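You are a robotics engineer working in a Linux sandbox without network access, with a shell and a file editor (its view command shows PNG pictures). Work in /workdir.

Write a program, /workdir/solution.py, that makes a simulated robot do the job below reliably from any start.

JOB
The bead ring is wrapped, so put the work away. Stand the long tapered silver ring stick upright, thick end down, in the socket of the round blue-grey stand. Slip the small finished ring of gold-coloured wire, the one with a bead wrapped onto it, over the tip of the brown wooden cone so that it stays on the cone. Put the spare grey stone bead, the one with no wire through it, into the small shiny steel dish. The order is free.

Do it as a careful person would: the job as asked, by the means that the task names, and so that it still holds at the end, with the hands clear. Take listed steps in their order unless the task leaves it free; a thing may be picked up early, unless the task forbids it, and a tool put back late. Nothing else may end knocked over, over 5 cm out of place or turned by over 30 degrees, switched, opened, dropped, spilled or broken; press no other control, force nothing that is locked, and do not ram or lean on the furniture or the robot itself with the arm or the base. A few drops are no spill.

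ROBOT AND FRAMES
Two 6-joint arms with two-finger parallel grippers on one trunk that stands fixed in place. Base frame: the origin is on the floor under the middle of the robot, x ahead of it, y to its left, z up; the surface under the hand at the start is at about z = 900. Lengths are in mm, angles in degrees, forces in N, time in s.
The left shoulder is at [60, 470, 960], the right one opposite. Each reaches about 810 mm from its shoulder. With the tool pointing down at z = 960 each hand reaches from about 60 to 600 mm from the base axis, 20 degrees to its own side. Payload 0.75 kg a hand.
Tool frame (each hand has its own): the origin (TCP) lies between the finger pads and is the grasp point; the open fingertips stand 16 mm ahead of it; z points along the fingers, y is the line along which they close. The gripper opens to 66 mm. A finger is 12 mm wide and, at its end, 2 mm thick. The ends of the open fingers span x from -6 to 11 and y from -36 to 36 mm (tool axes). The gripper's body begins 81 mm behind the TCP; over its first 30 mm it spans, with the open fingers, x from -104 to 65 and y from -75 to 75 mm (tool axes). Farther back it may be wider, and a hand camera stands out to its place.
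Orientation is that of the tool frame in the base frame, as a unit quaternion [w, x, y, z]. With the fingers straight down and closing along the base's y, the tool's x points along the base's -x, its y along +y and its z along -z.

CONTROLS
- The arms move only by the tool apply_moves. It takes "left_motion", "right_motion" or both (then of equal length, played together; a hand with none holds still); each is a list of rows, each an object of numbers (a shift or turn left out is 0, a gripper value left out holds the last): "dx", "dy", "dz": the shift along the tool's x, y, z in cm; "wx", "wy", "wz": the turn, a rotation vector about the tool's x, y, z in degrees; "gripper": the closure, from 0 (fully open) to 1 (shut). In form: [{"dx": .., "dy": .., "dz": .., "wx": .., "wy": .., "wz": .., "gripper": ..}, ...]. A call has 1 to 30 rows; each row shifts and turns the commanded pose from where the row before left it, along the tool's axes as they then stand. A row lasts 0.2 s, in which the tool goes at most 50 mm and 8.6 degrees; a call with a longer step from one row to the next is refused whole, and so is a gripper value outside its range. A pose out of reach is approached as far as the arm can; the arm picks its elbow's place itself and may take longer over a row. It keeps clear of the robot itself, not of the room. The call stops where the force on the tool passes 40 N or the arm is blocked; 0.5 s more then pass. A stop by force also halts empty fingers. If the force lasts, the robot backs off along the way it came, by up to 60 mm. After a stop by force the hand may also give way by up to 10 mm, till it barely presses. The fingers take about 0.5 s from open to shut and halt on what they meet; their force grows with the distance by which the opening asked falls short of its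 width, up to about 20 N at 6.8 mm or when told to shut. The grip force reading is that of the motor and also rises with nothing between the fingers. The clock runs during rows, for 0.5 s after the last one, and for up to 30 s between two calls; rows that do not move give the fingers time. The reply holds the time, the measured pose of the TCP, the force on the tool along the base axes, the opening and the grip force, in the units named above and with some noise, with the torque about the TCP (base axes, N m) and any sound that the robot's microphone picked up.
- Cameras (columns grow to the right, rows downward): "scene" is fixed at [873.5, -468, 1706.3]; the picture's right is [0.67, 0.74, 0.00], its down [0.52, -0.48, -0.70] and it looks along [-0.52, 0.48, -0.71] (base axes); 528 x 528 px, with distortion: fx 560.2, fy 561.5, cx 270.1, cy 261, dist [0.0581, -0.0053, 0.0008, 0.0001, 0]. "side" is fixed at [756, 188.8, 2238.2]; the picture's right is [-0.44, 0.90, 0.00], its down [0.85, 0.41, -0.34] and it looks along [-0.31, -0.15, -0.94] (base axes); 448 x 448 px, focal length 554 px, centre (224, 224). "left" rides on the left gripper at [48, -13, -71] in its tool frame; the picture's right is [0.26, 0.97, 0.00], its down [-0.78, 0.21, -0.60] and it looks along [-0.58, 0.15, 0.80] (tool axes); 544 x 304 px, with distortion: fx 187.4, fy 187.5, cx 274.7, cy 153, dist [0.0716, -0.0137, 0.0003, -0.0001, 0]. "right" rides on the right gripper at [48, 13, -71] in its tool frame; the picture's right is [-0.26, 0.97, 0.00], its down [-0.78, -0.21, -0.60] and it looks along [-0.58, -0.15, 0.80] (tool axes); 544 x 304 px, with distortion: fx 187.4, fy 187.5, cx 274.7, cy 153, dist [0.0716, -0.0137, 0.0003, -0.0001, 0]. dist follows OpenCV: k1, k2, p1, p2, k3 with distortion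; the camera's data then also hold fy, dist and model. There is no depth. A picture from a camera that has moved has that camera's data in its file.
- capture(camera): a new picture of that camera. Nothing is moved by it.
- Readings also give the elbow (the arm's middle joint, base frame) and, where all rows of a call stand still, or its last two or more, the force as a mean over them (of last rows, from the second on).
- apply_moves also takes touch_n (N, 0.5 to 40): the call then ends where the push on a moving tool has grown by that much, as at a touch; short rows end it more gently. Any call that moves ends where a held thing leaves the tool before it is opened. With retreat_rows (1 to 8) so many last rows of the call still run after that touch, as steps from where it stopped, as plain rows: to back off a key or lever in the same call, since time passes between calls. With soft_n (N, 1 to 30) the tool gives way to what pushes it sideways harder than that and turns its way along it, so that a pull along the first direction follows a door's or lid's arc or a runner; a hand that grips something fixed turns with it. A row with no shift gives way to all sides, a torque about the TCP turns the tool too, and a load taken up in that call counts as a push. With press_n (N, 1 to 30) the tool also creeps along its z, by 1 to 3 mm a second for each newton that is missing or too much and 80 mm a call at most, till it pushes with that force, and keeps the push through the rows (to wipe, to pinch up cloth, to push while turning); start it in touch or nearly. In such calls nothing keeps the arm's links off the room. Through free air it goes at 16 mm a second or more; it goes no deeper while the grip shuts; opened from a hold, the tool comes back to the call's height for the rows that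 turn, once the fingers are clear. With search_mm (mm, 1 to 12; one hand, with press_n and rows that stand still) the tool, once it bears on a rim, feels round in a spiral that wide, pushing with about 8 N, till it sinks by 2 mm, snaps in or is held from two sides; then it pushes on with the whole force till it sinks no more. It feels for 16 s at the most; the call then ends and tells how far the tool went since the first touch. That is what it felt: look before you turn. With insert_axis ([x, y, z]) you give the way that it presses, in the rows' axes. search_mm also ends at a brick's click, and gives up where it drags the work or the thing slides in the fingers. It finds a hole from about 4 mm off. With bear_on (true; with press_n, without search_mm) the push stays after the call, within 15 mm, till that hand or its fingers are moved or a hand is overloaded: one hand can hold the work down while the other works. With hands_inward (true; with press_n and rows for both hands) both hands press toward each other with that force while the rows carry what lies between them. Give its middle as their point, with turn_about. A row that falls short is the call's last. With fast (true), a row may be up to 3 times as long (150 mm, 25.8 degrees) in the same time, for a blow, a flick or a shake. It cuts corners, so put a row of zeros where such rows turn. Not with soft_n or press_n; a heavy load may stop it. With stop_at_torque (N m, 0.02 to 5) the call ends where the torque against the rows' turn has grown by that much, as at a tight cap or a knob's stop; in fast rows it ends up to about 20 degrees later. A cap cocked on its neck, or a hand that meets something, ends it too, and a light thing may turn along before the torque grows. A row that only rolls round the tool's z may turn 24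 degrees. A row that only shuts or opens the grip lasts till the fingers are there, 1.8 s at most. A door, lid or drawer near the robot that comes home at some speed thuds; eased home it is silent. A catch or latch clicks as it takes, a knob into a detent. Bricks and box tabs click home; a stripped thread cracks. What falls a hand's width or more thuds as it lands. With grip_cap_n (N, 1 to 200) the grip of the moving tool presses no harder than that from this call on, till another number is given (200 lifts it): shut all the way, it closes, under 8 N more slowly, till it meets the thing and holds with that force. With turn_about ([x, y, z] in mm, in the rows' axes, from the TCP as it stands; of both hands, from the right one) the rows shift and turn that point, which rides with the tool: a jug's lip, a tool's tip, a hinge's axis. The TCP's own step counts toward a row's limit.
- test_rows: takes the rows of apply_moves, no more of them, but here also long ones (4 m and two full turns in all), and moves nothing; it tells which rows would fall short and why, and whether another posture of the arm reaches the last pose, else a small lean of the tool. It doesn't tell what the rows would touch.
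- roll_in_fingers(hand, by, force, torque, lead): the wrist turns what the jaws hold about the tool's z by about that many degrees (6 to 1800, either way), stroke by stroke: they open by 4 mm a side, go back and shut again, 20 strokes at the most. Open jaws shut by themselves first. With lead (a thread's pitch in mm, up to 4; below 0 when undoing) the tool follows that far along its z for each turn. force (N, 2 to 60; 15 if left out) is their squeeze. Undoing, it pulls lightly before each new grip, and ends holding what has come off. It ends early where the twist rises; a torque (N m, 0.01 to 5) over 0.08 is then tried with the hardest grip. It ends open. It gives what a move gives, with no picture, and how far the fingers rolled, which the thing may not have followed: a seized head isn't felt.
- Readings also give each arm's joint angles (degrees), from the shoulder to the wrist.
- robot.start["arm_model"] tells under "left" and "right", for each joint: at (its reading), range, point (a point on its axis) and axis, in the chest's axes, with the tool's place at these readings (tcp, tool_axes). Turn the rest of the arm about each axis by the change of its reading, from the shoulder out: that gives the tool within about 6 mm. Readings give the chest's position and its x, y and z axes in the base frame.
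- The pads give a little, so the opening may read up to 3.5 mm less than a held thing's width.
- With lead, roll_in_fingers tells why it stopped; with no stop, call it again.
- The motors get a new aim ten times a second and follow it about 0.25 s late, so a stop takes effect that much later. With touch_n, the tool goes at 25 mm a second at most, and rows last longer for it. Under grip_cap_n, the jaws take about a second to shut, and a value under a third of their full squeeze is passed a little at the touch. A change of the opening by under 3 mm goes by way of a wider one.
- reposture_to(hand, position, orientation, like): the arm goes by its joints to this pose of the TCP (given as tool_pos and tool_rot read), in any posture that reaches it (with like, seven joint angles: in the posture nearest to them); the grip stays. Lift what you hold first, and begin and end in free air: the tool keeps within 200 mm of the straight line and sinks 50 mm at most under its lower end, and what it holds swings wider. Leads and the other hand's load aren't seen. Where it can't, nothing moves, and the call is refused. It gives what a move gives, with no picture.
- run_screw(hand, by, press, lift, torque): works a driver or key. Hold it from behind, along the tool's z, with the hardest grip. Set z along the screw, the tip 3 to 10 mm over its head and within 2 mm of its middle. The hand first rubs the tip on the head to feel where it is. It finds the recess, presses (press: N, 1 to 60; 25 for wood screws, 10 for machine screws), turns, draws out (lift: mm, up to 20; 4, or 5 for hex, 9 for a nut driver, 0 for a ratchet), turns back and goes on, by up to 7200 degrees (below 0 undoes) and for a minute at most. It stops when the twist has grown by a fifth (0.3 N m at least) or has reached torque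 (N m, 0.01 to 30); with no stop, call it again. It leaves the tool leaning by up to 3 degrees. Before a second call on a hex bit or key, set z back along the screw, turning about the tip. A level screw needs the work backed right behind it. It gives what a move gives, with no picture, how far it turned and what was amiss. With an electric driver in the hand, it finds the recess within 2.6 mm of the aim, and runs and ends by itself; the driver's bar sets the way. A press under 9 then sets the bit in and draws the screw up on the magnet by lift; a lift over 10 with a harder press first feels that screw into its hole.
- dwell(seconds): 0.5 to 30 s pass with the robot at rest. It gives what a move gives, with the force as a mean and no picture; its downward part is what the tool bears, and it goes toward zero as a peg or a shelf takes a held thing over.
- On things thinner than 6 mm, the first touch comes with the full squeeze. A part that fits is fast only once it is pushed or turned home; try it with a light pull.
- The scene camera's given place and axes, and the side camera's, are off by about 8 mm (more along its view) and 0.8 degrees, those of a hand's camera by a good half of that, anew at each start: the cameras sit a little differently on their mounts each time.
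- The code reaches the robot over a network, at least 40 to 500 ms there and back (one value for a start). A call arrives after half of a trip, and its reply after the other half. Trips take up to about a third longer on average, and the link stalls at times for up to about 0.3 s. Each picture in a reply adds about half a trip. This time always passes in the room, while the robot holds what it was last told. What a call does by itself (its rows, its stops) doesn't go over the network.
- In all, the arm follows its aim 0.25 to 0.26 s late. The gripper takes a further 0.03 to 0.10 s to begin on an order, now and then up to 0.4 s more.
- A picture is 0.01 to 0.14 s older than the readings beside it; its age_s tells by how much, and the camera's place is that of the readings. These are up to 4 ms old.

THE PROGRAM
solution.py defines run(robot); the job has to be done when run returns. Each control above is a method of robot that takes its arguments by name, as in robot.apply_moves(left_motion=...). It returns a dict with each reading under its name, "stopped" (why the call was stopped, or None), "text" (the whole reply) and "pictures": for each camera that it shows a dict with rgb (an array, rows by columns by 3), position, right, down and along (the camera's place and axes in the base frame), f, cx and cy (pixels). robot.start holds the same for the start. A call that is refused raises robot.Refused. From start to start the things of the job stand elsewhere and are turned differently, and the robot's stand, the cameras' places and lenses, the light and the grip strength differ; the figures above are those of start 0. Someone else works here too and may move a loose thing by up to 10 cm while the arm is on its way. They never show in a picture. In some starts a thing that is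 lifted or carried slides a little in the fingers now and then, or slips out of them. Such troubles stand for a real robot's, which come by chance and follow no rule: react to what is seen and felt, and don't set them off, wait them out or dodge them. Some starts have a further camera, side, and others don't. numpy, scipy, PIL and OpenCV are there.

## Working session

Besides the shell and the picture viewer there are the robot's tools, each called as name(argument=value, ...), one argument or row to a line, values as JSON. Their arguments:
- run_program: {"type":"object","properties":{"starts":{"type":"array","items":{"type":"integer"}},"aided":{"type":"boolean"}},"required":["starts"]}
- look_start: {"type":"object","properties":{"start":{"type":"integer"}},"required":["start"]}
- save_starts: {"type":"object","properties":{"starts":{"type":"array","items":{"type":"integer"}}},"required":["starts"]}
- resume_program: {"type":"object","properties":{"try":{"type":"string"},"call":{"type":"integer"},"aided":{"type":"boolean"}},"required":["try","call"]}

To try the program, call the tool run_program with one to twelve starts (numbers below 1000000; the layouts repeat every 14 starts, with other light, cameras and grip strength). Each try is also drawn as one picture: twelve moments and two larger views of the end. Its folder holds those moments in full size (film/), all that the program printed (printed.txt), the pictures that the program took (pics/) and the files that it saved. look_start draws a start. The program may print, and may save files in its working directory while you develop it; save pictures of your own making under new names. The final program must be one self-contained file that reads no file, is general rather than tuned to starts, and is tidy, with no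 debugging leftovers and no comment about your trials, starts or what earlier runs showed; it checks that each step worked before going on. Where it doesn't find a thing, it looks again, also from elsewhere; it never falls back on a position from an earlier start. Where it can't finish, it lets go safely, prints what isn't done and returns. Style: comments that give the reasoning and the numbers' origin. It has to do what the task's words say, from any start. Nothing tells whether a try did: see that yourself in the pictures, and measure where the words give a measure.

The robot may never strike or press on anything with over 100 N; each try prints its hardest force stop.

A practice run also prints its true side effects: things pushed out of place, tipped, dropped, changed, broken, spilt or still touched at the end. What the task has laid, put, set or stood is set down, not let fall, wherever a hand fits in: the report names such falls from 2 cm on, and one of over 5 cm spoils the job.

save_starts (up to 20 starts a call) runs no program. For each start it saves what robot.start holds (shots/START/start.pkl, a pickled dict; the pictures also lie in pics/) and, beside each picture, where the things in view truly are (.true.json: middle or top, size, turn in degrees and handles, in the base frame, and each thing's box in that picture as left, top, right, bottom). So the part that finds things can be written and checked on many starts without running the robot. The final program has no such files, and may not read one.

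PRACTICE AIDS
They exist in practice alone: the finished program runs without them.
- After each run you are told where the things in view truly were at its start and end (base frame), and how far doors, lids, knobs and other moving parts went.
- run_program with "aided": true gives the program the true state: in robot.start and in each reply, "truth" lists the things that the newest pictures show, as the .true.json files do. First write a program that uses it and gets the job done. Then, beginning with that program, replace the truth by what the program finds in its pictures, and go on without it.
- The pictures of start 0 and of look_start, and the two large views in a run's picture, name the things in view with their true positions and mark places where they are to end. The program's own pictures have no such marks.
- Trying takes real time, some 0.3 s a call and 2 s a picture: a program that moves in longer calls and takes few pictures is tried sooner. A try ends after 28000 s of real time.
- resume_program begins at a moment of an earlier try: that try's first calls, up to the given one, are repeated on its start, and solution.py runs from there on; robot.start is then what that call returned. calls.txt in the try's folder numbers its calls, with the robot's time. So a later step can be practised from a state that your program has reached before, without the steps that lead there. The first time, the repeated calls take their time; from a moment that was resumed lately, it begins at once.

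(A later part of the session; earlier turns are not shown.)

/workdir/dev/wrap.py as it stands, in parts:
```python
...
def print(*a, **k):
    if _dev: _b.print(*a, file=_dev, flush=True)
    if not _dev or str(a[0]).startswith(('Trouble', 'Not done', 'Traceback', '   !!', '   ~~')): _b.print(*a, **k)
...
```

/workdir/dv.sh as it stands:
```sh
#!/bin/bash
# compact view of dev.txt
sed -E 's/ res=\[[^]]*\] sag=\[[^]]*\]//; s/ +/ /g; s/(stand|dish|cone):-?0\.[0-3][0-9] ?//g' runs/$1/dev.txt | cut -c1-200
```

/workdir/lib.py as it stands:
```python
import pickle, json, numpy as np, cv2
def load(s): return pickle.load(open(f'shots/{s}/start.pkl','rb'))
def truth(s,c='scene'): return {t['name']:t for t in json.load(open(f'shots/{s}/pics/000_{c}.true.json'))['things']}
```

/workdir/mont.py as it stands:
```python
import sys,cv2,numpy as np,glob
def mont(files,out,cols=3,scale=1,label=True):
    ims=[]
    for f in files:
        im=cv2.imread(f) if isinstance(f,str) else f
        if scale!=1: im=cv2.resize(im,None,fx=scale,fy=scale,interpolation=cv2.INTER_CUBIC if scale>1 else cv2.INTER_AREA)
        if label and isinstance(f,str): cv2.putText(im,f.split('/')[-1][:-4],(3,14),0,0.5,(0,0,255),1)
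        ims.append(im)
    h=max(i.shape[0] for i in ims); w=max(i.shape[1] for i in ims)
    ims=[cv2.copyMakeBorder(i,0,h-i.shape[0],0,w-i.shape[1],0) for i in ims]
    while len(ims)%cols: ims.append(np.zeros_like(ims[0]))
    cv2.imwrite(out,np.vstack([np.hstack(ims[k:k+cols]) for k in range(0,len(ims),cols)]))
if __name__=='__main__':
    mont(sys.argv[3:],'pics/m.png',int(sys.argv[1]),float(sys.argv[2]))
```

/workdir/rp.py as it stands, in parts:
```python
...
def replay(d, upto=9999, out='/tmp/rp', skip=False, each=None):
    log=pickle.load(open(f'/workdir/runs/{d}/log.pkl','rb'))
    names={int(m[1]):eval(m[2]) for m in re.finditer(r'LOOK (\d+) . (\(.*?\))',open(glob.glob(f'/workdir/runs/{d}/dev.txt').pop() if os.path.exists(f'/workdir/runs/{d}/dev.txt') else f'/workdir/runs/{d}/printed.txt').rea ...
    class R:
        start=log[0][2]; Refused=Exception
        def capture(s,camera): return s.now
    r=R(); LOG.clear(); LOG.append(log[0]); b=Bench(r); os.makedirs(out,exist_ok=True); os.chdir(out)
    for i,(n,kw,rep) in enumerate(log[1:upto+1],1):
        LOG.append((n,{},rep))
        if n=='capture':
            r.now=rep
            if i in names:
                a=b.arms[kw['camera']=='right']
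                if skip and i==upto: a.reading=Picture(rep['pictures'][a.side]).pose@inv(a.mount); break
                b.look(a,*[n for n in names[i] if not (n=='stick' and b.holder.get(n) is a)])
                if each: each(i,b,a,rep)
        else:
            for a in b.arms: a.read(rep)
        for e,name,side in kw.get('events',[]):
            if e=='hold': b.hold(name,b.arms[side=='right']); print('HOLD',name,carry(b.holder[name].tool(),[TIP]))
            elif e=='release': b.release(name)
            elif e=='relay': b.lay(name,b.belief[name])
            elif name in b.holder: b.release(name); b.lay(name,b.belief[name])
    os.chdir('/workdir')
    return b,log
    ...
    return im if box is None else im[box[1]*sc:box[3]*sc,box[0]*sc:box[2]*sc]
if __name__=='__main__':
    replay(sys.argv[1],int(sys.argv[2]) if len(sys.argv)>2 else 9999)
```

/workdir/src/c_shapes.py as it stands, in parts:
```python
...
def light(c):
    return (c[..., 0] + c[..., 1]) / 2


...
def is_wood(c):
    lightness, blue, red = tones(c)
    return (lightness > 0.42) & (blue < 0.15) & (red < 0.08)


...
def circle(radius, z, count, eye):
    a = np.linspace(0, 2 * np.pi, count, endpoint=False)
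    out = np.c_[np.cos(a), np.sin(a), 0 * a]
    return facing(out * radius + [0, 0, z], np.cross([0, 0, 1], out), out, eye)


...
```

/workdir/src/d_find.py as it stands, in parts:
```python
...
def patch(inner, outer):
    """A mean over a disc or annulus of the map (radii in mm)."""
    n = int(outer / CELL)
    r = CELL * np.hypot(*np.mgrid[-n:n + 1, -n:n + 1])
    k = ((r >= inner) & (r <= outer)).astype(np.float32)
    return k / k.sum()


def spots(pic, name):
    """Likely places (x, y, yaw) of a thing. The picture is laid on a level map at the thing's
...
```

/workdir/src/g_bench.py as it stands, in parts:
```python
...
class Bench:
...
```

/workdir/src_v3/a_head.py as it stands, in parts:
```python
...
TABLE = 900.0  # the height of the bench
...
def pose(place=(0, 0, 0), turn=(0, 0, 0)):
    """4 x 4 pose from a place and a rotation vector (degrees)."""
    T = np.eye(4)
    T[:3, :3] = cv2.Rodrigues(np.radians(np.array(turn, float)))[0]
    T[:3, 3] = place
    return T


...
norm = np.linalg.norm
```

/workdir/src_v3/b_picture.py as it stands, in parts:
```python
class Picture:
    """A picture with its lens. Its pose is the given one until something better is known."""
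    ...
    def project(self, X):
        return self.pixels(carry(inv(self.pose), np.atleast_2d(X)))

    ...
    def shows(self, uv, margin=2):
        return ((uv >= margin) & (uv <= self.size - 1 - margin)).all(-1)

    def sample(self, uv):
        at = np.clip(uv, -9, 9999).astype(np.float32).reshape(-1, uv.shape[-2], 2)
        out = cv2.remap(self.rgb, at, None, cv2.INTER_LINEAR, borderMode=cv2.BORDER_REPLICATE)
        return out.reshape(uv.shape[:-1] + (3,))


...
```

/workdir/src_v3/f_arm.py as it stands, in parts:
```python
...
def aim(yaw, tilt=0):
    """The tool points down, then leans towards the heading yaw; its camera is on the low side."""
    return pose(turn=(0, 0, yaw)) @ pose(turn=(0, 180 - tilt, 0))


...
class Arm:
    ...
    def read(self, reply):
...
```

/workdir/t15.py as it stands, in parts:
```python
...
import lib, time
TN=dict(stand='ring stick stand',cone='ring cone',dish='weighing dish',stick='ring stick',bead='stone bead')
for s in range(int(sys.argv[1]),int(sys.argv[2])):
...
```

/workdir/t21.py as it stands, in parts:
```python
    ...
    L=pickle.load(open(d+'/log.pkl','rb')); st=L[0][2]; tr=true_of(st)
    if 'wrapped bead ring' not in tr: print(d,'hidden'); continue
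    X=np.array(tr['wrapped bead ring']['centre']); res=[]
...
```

View /workdir/pics/m.png

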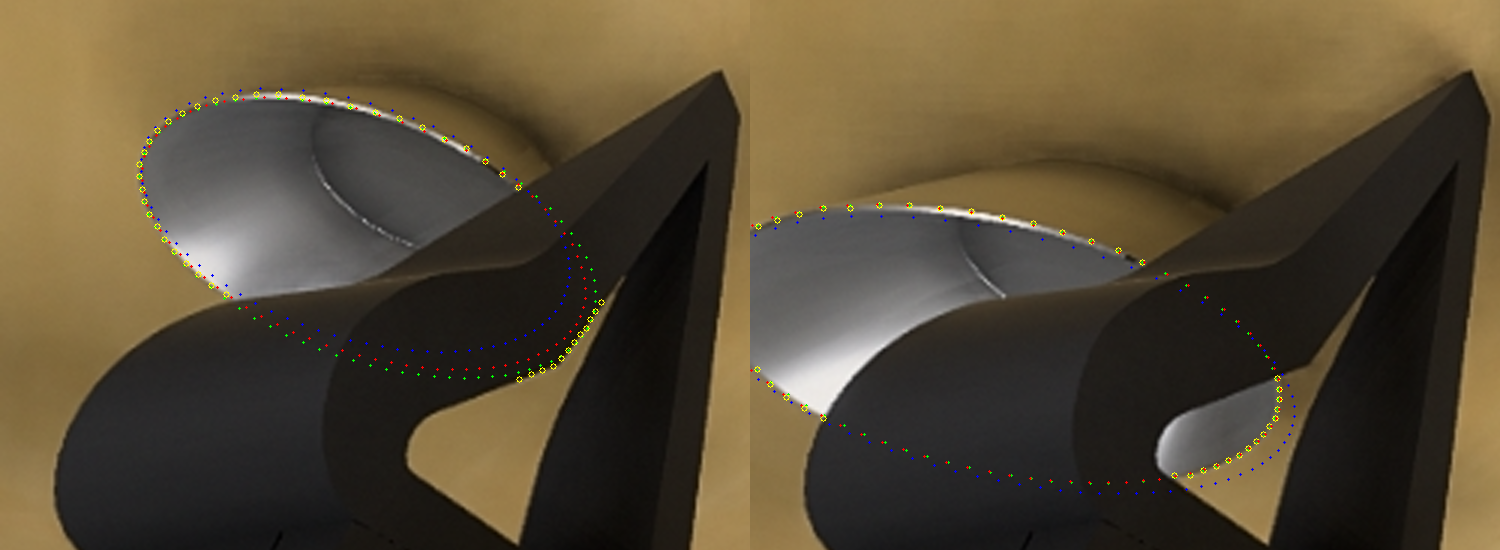

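```bash
cd /workdir; ./dv.sh 013_start22 | sed -n 28,110p | grep -v park | cut -c1-140; python3 mont.py 2 0.7 runs/013_start22/o0{32,37,39,41,46,48}.jpg
```

```text
 27 r GRIP (24.8,) gap=24.8 gf=0.0 tip=[ 428.8 -353.7 908.5]
 28 r t=105 line<let_go to=[ 432. -353. 970.] err=[ 0.4 0.1 -2.8] f=[ 0. 0. -2.] gap=24.8
 29 r t=108 travel<inspect to=[ 413. -359. 1030.] err=[0.1 0. 0.4] f=[-1. 0. -4.] gap=66.0
 LOOK 30 r ('dish',) ok 0.5s dish:0.88 [m0 d1.0 n72 r0.35]
 FINDS [ 1.61 0.83 0. 0. 0. 64.14] 0.79
 31 r t=115 travel<inspect to=[ 274. -329. 1030.] err=[ 0.5 -0.8 2.2] f=[4. 4. 2.] gap=66.0
 LOOK 32 r ('ring',) MISS 2.4s dish:0.46 [m0 d0.9 n35 r0.28] ring*:0.41
 36 r t=127 travel<inspect to=[ 267. -551. 1030.] err=[1. 0.4 0.3] f=[ 4. -1. 4.] gap=66.0
 LOOK 37 r ('ring',) ok 1.6s ring*:0.55 [m0 d0.7 n23 r0.50]
 38 r t=135 travel<approach to=[ 179. -579. 951.] err=[0.9 0.4 0.4] f=[-2. 2. -1.] gap=36.0
 LOOK 39 r ('ring',) MISS 0.8s ring:0.09
 40 r t=142 travel<inspect to=[ 179. -559. 1030.] err=[-1.7 0.4 -1.2] f=[-3. 6. -5.] gap=65.9
 LOOK 41 r ('ring',) MISS 0.7s ring:0.05
 45 r t=153 travel<inspect to=[ 275. -522. 1030.] err=[1.9 1. 0.7] f=[6. 1. 3.] gap=65.9
 LOOK 46 r ('ring',) ok 1.4s ring:0.48 [m14 d8.8 n14 r0.63]
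 47 r t=161 travel<approach to=[ 181. -573. 951.] err=[ 1.2 -0.8 1.3] f=[ 1. -1. -1.] gap=65.9
 LOOK 48 r ('ring',) MISS 0.5s ring:0.07
 49 r t=167 travel<inspect to=[ 179. -555. 1030.] err=[-1.6 0.7 -0.9] f=[-2. 4. -4.] gap=65.9
 LOOK 50 r ('ring',) MISS 0.4s ring:0.09
 54 r t=178 travel<inspect to=[ 275. -522. 1030.] err=[0.5 1. 1.6] f=[2. 1. 0.] gap=65.9
 LOOK 55 r ('ring',) ok 1.2s ring:0.48 [m5 d4.3 n12 r0.44]
 56 r t=186 travel<approach to=[ 181. -573. 951.] err=[2. 0. 0.8] f=[-3. 2. -3.] gap=65.9
 LOOK 57 r ('ring',) MISS 0.9s ring:0.17
 58 r t=192 travel<inspect to=[ 179. -553. 1030.] err=[-1.1 0.6 -1.3] f=[-3. 2. 1.] gap=65.9
 LOOK 59 r ('ring',) MISS 0.5s ring:0.05
 63 r t=203 travel<inspect to=[ 275. -522. 1030.] err=[2.2 0.7 1.3] f=[4. 0. 2.] gap=65.9
 LOOK 64 r ('ring',) ok 1.4s ring:0.47 [m2 d3.0 n15 r0.72]
 65 r t=211 travel<approach to=[ 181. -572. 951.] err=[ 0.9 1.1 -0. ] f=[-2. 4. -2.] gap=65.9
 LOOK 66 r ('ring',) MISS 0.6s ring:0.14
 67 r t=217 travel<inspect to=[ 179. -552. 1030.] err=[-1.5 -0.8 -0.2] f=[-3. 2. -4.] gap=65.9
 LOOK 68 r ('ring',) MISS 1.1s ring:0.03
 72 r t=228 travel<inspect to=[ 275. -522. 1030.] err=[0.9 0.4 1.2] f=[2. 1. 1.] gap=65.9
 LOOK 73 r ('ring',) ok 1.5s ring:0.48 [m1 d2.2 n16 r0.72]
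 74 r t=237 travel<approach to=[ 181. -572. 951.] err=[ 2.5 -1.2 1.3] f=[ 1. -2. -0.] gap=65.9
 LOOK 75 r ('ring',) MISS 0.6s ring:0.11
 76 r t=243 travel<inspect to=[ 179. -552. 1030.] err=[-2. -0. -1.2] f=[-0. -2. -0.] gap=65.9
 LOOK 77 r ('ring',) MISS 0.7s ring:0.05
 81 r t=254 travel<inspect to=[ 275. -522. 1030.] err=[2.2 0.6 2.6] f=[2. 1. 0.] gap=65.9
 LOOK 82 r ('ring',) ok 1.3s ring:0.45 [m1 d1.6 n12 r0.74]
 83 r t=262 travel<approach to=[ 181. -572. 951.] err=[ 1.4 -0.1 0.6] f=[ 2. -2. 4.] gap=65.9
 LOOK 84 r ('ring',) MISS 0.7s ring:0.26
 85 r t=268 travel<inspect to=[ 179. -551. 1030.] err=[-1.3 -0.1 -1.4] f=[-4. 2. -4.] gap=65.9
 LOOK 86 r ('ring',) MISS 0.4s ring:0.04
 90 r t=278 travel<inspect to=[ 275. -522. 1030.] err=[2.7 1.1 1.6] f=[-3. -1. -3.] gap=65.9
 LOOK 91 r ('ring',) ok 1.6s ring:0.43 ring*:0.56 ring*:0.46 [m0 d2.8 n32 r0.61]
Trouble: the ring does not stay in one place
 92 r t=283 line<recover to=[ 277. -520. 1081.] err=[-0.8 -0.2 -0.4] f=[-3. -1. -3.] gap=65.9
 94 l t=291 travel<inspect to=[ 449. 79. 1031.] err=[ 0.9 1.5 -3.5] f=[ 4. -3. 1.] gap=65.9
 LOOK 95 l ('cone',) ok 1.1s stand:0.79 [m0 d0.6 n56 r0.18] cone:0.89 [m0 d0.5 n71 r0.24]
 FINDS [ 0.69 0.34 5.39 0. 0. -41.66] -0.04
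 96 l t=295 travel<inspect to=[ 449. 79. 1031.] err=[-0.7 -0.2 0.3] f=[10. -9. 8.] gap=65.9
 LOOK 97 l ('cone',) ok 0.9s stand:0.80 [m0 d0.2 n65 r0.23] cone:0.88 [m0 d0.2 n72 r0.23]
 98 l t=300 travel<inspect to=[ 339. -27. 1031.] err=[-0.1 -1.1 -8.7] f=[ 1. -1. -1.] gap=65.9
 LOOK 99 l ('stand',) ok 1.0s stand:0.88 [m0 d1.3 n95 r0.17] cone:0.92 [m0 d0.3 n82 r0.21]
101 r t=312 travel<inspect to=[ 355. -84. 1030.] err=[-3. 1.9 -1.4] f=[-11. -16. -10.] gap=65.9
 LOOK 102 r ('stand',) ok 1.0s stand:0.75 [m0 d1.1 n79 r0.36] cone:0.94 [m2 d3.0 n83 r0.22]
103 r t=317 travel<inspect to=[ 519. -226. 1032.] err=[ 0.1 2.4 -1.1] f=[12. 8. 7.] gap=65.9
 LOOK 104 r ('stick',) ok 1.1s lying_stick:0.81 [m1 d2.2 n75 r0.56]
105 r t=322 travel<inspect to=[ 412. -360. 1029.] err=[1.4 0.2 0.3] f=[10. 5. 4.] gap=65.9
 LOOK 106 r ('dish',) ok 0.5s dish:0.88 [m0 d0.8 n72 r0.41]
107 r t=327 travel<inspect to=[ 303. -627. 1030.] err=[-0.3 0.5 -0.7] f=[ 3. -0. 2.] gap=65.9
 LOOK 108 r ('ring',) MISS 0.4s ring:-0.21
112 r t=337 travel<inspect to=[ 275. -522. 1030.] err=[ 0.8 -0.5 1.7] f=[5. 0. 5.] gap=65.9
 LOOK 113 r ('ring',) ok 1.7s ring:0.55 [m0 d2.5 n31 r0.62]
115 r t=348 travel<approach to=[ 297. -632. 951.] err=[ 1.1 1.9 -4.7] f=[ 0. -0. -3.] gap=36.1
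 LOOK 116 r ('ring',) MISS 1.0s ring:-0.17
118 r t=358 travel<inspect to=[ 302. -629. 1030.] err=[-1.3 -0.5 -1.9] f=[ 4. -5. 3.] gap=65.9
 LOOK 119 r ('ring',) MISS 0.6s ring:-0.22
123 r t=369 travel<inspect to=[ 275. -522. 1030.] err=[1.2 0.4 2. ] f=[3. 0. 1.] gap=65.9
 LOOK 124 r ('ring',) ok 1.9s ring:0.57 [m0 d1.7 n32 r0.62]
126 r t=380 travel<approach to=[ 298. -631. 951.] err=[ 1.6 2.6 -3. ] f=[-1. -1. -3.] gap=65.9
 LOOK 127 r ('ring',) MISS 1.0s ring:-0.20
```

View /workdir/pics/m.png

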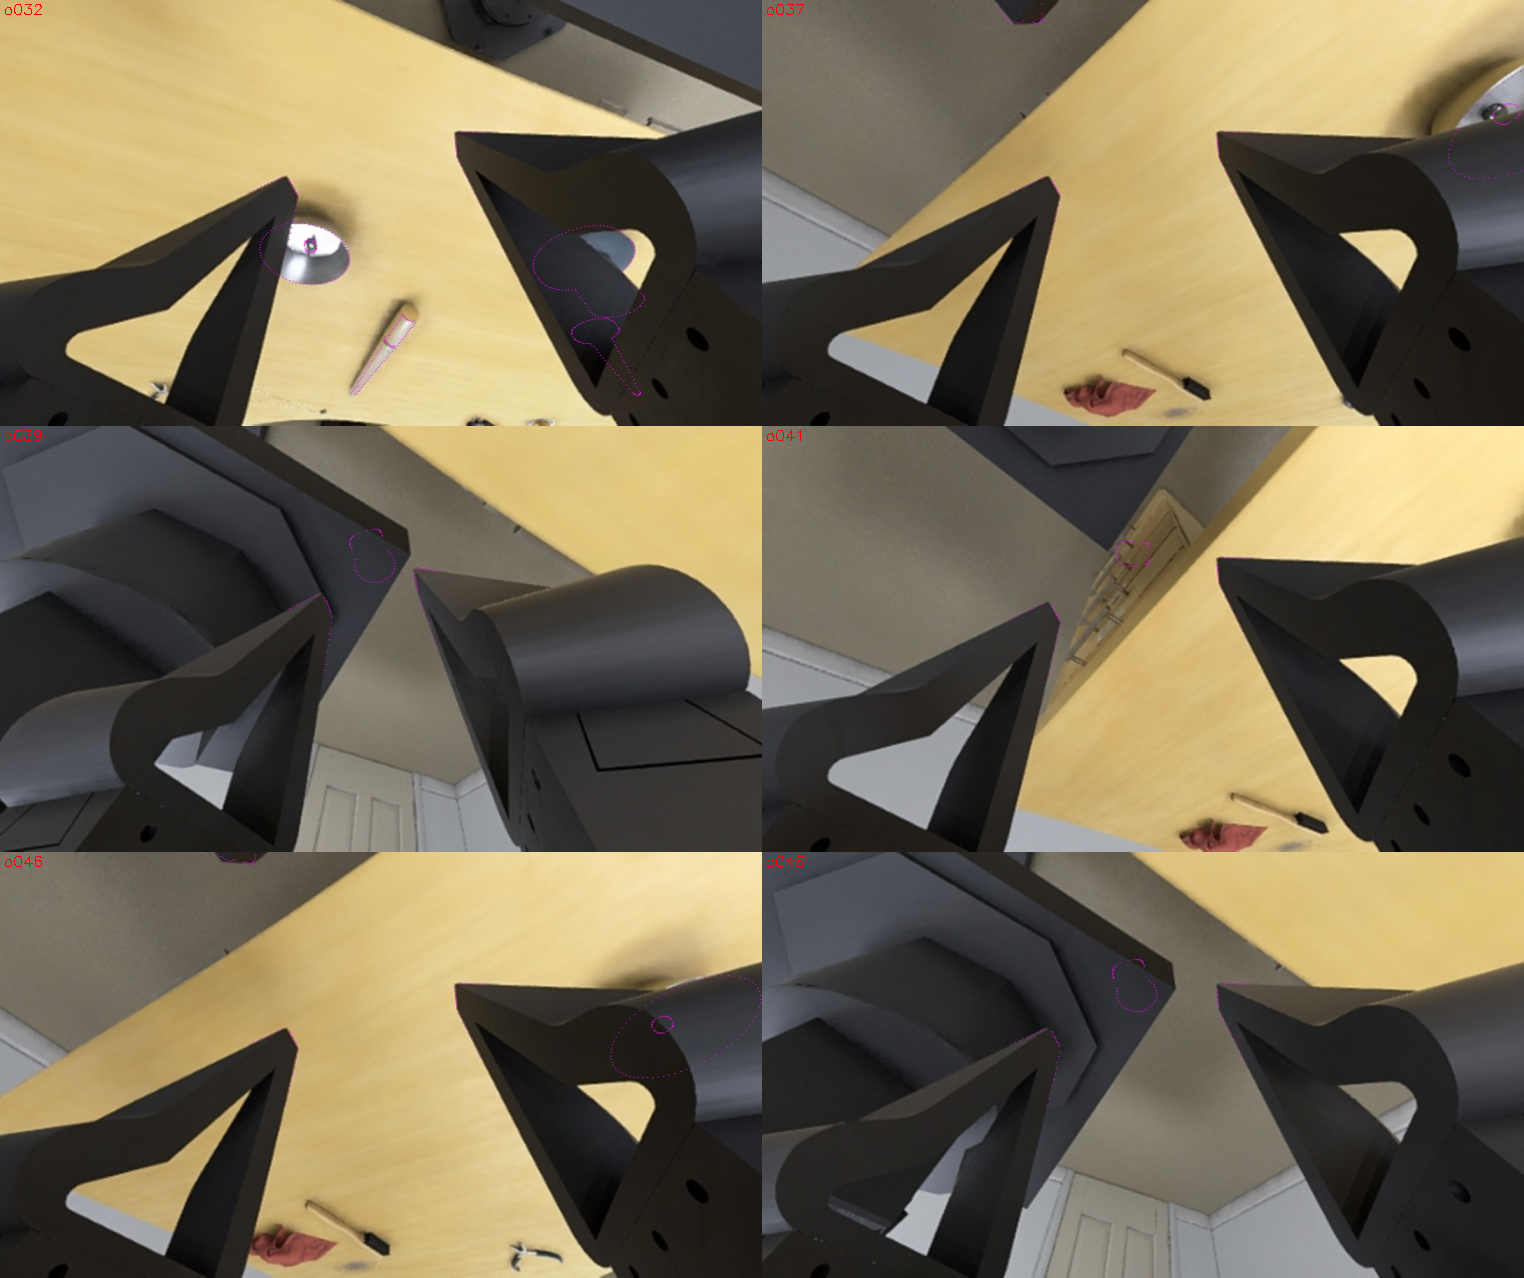

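```bash
cd /workdir; cat > t24.py <<'E'
exec(open('rp.py').read().split("if __name__")[0])
import lib
search=_search
ims=[]
for s in range(int(sys.argv[1]),int(sys.argv[2])):
    st=lib.load(s); tr={}
    for c in st['pictures']: tr.update(lib.truth(s,c))
    out=[]
    for cam in ('scene','side'):
        if cam not in st['pictures']: continue
        pic=Picture(st['pictures'][cam]); S=spots(pic,'bead'); o=''
        for x,y,_ in S:
            who=[k for k,t in (('B','stone bead'),('R','wrapped bead ring')) if t in tr and norm(np.array(tr[t]['centre'][:2])-(x,y))<50]
            ringpts=pic.sample(pic.project(circle(18,TABLE,24,np.ones(3))[0]+(x,y,0)))
            o+=f" {who[0] if who else '-'}{is_wood(ringpts).mean():.1f}"
            if not who and is_wood(ringpts).mean()>0.8 and len(ims)<60:
                u=pic.project((x,y,904))[0].astype(int); im=cv2.resize(cv2.getRectSubPix(np.ascontiguousarray(st['pictures'][cam]['rgb'][...,::-1]),(50,50),tuple(map(float,u))),None,fx=3,fy=3,interpolation=cv2.INTER_CUBIC); cv2.putText(im,f'{s} {x:.0f},{y:.0f}',(3,14),0,0.45,(0,0,255),1); ims.append(im)
        out.append(cam+o)
    print(s,' | '.join(out))
mont(ims,'pics/m.png',10)
E
timeout 500 python3 t24.py 0 40 | head -50
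```

```text
0 scene -0.0 R1.0 B1.0 -0.8 -0.3 -0.0 | side -0.0 B1.0 R1.0 -0.0 -0.6 -0.5
1 scene -0.0 B1.0 -0.2 R1.0 -0.0 -0.9 | side -0.0 -0.7 B1.0 -0.0 -0.0 -0.8
2 scene -0.0 B1.0 -0.0 -0.5 -0.2 -0.7 | side -0.0 -0.2 B1.0 -0.8 -0.0 R1.0
3 scene -0.0 B1.0 -0.8 -0.0 R1.0 -0.9 | side -0.0 B1.0 -0.8 -0.0 -0.0 -0.0
4 scene -0.0 R1.0 B1.0 -0.4 -1.0 -0.0 | side -0.0 -0.8 B1.0 -0.0 R1.0 -0.1
5 scene -0.0 B1.0 -0.0 -0.8 R1.0 -0.8 | side -0.0 B1.0 -0.0 -0.0 -0.0 -0.2
6 scene -0.7 B1.0 -0.3 -0.0 R1.0 -0.6 | side -0.0 B1.0 -0.0 -0.6 -0.0 R1.0
7 scene B1.0 -0.0 -0.8 R1.0 -0.8 -0.0 | side -0.0 B1.0 -0.0 R1.0 -0.0 -0.0
8 scene B1.0 -0.0 -0.0 R1.0 -0.2 -0.8 | side B1.0 -0.0 -0.8 -0.0 R1.0 -0.4
9 scene -0.0 B1.0 -0.8 R1.0 -1.0 -0.0 | side -0.0 B1.0 -0.9 -0.3 -0.4 -0.0
10 scene B1.0 -0.0 R1.0 -0.1 | side -0.0 -0.0 B1.0 -0.1 -0.3 R0.2
11 scene -0.0 R1.0 B1.0 -0.4 -0.1 -0.8 | side -0.0 -0.0 B1.0 -0.0 -0.0 -0.3
12 scene B1.0 -0.0 R1.0 -0.1 -0.8 -0.0 | side -0.0 -0.0 -0.9 -0.2 -0.0 -0.1
13 scene -0.0 B1.0 -1.0 R1.0 -0.0 -0.4 | side R0.0 B1.0 -0.8 -0.0 R1.0 -1.0
14 scene -0.0 B1.0 R1.0 -0.5 -0.0 -0.9 | side -0.0 -0.0 -0.0 -0.2 R1.0 -0.0
15 scene B1.0 -0.7 -0.2 -0.0 -0.6 R1.0 | side -0.0 B1.0 -0.1 -0.0 R1.0 -0.0
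16 scene -0.0 R1.0 B1.0 -0.3 -0.3 -0.0 | side -0.0 -0.8 B1.0 -0.1 R1.0 -0.9
17 scene -0.8 B1.0 -0.0 R1.0 -0.4 -0.7 | side -0.0 B1.0 -0.9 -0.0 -0.0 -1.0
18 scene -0.0 R1.0 B1.0 -0.0 -1.0 -0.8 | side -0.0 B1.0 R1.0 -0.5 -0.5 -1.0
19 scene -0.0 -0.7 B1.0 -1.0 -0.8 R1.0 | side -0.0 B1.0 R1.0 -0.0 -0.0 -0.0
20 scene -0.0 B1.0 -0.8 R1.0 -0.1 -0.0 | side -0.0 B1.0 -0.2 -0.8 -0.0 R1.0
21 scene -0.0 -1.0 -0.0 R1.0 -0.0 -0.2 | side -0.0 -0.9 -0.0 -1.0 -0.0 -0.0
22 scene -1.0 -0.0 R1.0 -0.0 -0.8 -0.8 | side -0.0 -1.0 -0.0 -0.1 -0.0 -0.3
23 scene -0.0 B1.0 R1.0 -0.4 -0.7 -0.4 | side -0.0 B1.0 -0.0 -0.1 -0.2 -0.0
24 scene B1.0 -0.0 R1.0 -0.7 -0.0 -0.0 | side -0.0 B1.0 -0.8 -0.0 -0.3 R1.0
25 scene -0.0 R1.0 B0.4 -0.2 -0.2 | side -0.0 B1.0 -0.0 -0.9 -0.0 R1.0
26 scene -0.0 B1.0 R1.0 -0.0 -0.2 -0.4 | side -0.0 -0.9 B1.0 R1.0 -0.3 -0.0
27 scene -0.0 B1.0 -1.0 R1.0 -0.0 -0.3 | side -0.0 B1.0 -0.0 -0.2 -0.0 -0.0
28 scene -0.0 R1.0 B1.0 -0.0 -0.0 -0.4 | side -0.0 B1.0 -0.0 -0.0 -0.2 -0.0
29 scene -0.0 B1.0 -0.0 -0.2 -0.0 -0.0 | side -0.0 B1.0 -0.8 -0.0 R1.0 -0.2
30 scene R1.0 B1.0 -0.0 -0.0 -0.8 -0.0 | side -0.0 B1.0 -0.0 -0.1 R1.0 -0.0
31 scene B1.0 -0.2 -0.0 -0.5 R1.0 -0.2 | side -0.0 B1.0 -0.8 -0.0 -0.0 -0.2
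32 scene B1.0 -0.0 R1.0 -0.7 -0.1 -0.7 | side -0.0 R1.0 B1.0 -0.1 -1.0 -0.4
33 scene -0.0 B1.0 -1.0 R1.0 -0.3 -0.4 | side -0.0 B1.0 R1.0 -0.8 -1.0 -0.0
34 scene -0.0 R1.0 B1.0 -0.0 -0.1 -0.0 | side -0.0 -0.8 B1.0 R1.0 -0.0 -0.0
35 scene -0.0 R1.0 B1.0 -0.2 -0.0 -0.0 | side -0.0 B1.0 -0.0 R1.0 -0.0 -0.2
36 scene -1.0 -0.3 -0.0 -0.8 R1.0 -0.0 | side -0.0 -1.0 -0.1 -0.0 -0.2 -0.0
37 scene -0.0 B1.0 -1.0 -0.2 R1.0 -0.0 | side -0.0 B1.0 -0.8 -0.0 -0.0 -0.8
38 scene -0.0 B1.0 -1.0 -0.0 -0.3 -0.0 | side -0.0 B1.0 -0.9 -0.1 -0.0 -0.1
39 scene -0.0 -0.8 -0.0 B1.0 R1.0 -0.0 | side -0.0 -0.8 B1.0 -0.0 -0.3 -0.0
```

View /workdir/pics/m.png

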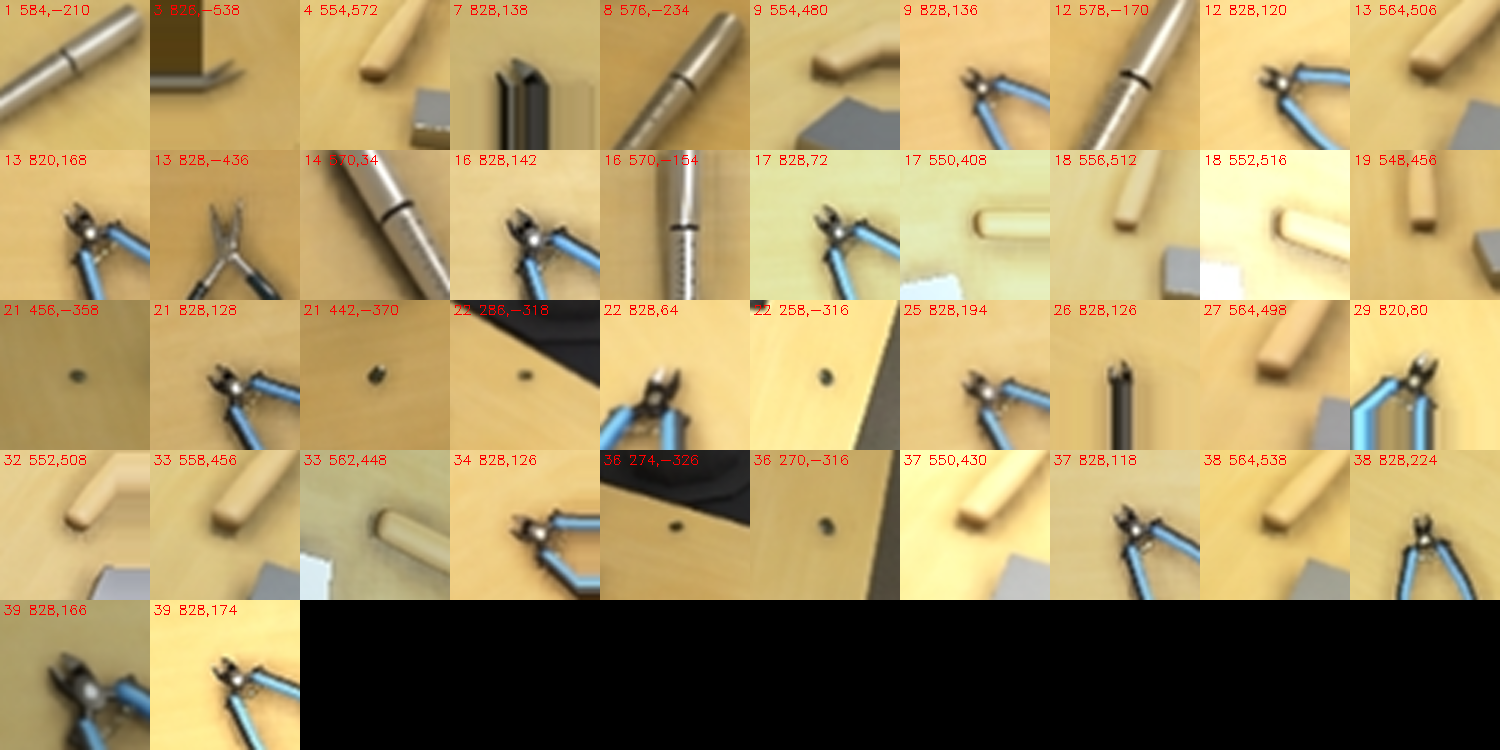

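```bash
cd /workdir; cat > t25.py <<'E'
exec(open('rp.py').read().split("if __name__")[0])
L=pickle.load(open('runs/013_start17/log.pkl','rb'))
b=Bench(type('R',(),dict(start=L[0][2]))()); a=b.arms[0]
ims=[]
for i,h in ((46,130),(46,180),(70,130),(70,180)):
    d=L[i][2]['pictures']['left']; pic=Picture(d)
    dark=cv2.morphologyEx((light(pic.rgb)<0.4).astype(np.uint8),cv2.MORPH_OPEN,np.ones((7,7)))
    n,lab=cv2.connectedComponents(dark); m=np.isin(lab,[k for k in set(lab[-2]) if k]); 
    if i==46: m[:60]=0
    pic.pose=pose((0,0,TABLE))@aim(0)@pose((15,0,-h))@a.mount
    G=np.moveaxis(np.mgrid[-250:250:2.,-250:250:2.],0,-1); X=np.concatenate([G,np.full(G.shape[:2]+(1,),904.)],-1)
    uv=pic.project(X); ok=pic.shows(uv)&~m[np.clip(uv[...,1],0,303).astype(int),np.clip(uv[...,0],0,543).astype(int)]&(norm(X-pic.pose[:3,3],axis=-1)<320)
    good=cv2.erode(ok.astype(np.uint8),(patch(0,18)>0).astype(np.uint8))
    im=np.dstack([ok*100+good*155]*3).astype(np.uint8); im[::25]=im[:,::25]=(0,0,255); im[125]=im[:,125]=(0,255,0); ims.append(im)
mont(ims,'pics/m.png',4,1.5)
E
timeout 100 python3 t25.py
```

```text
(no output)
```

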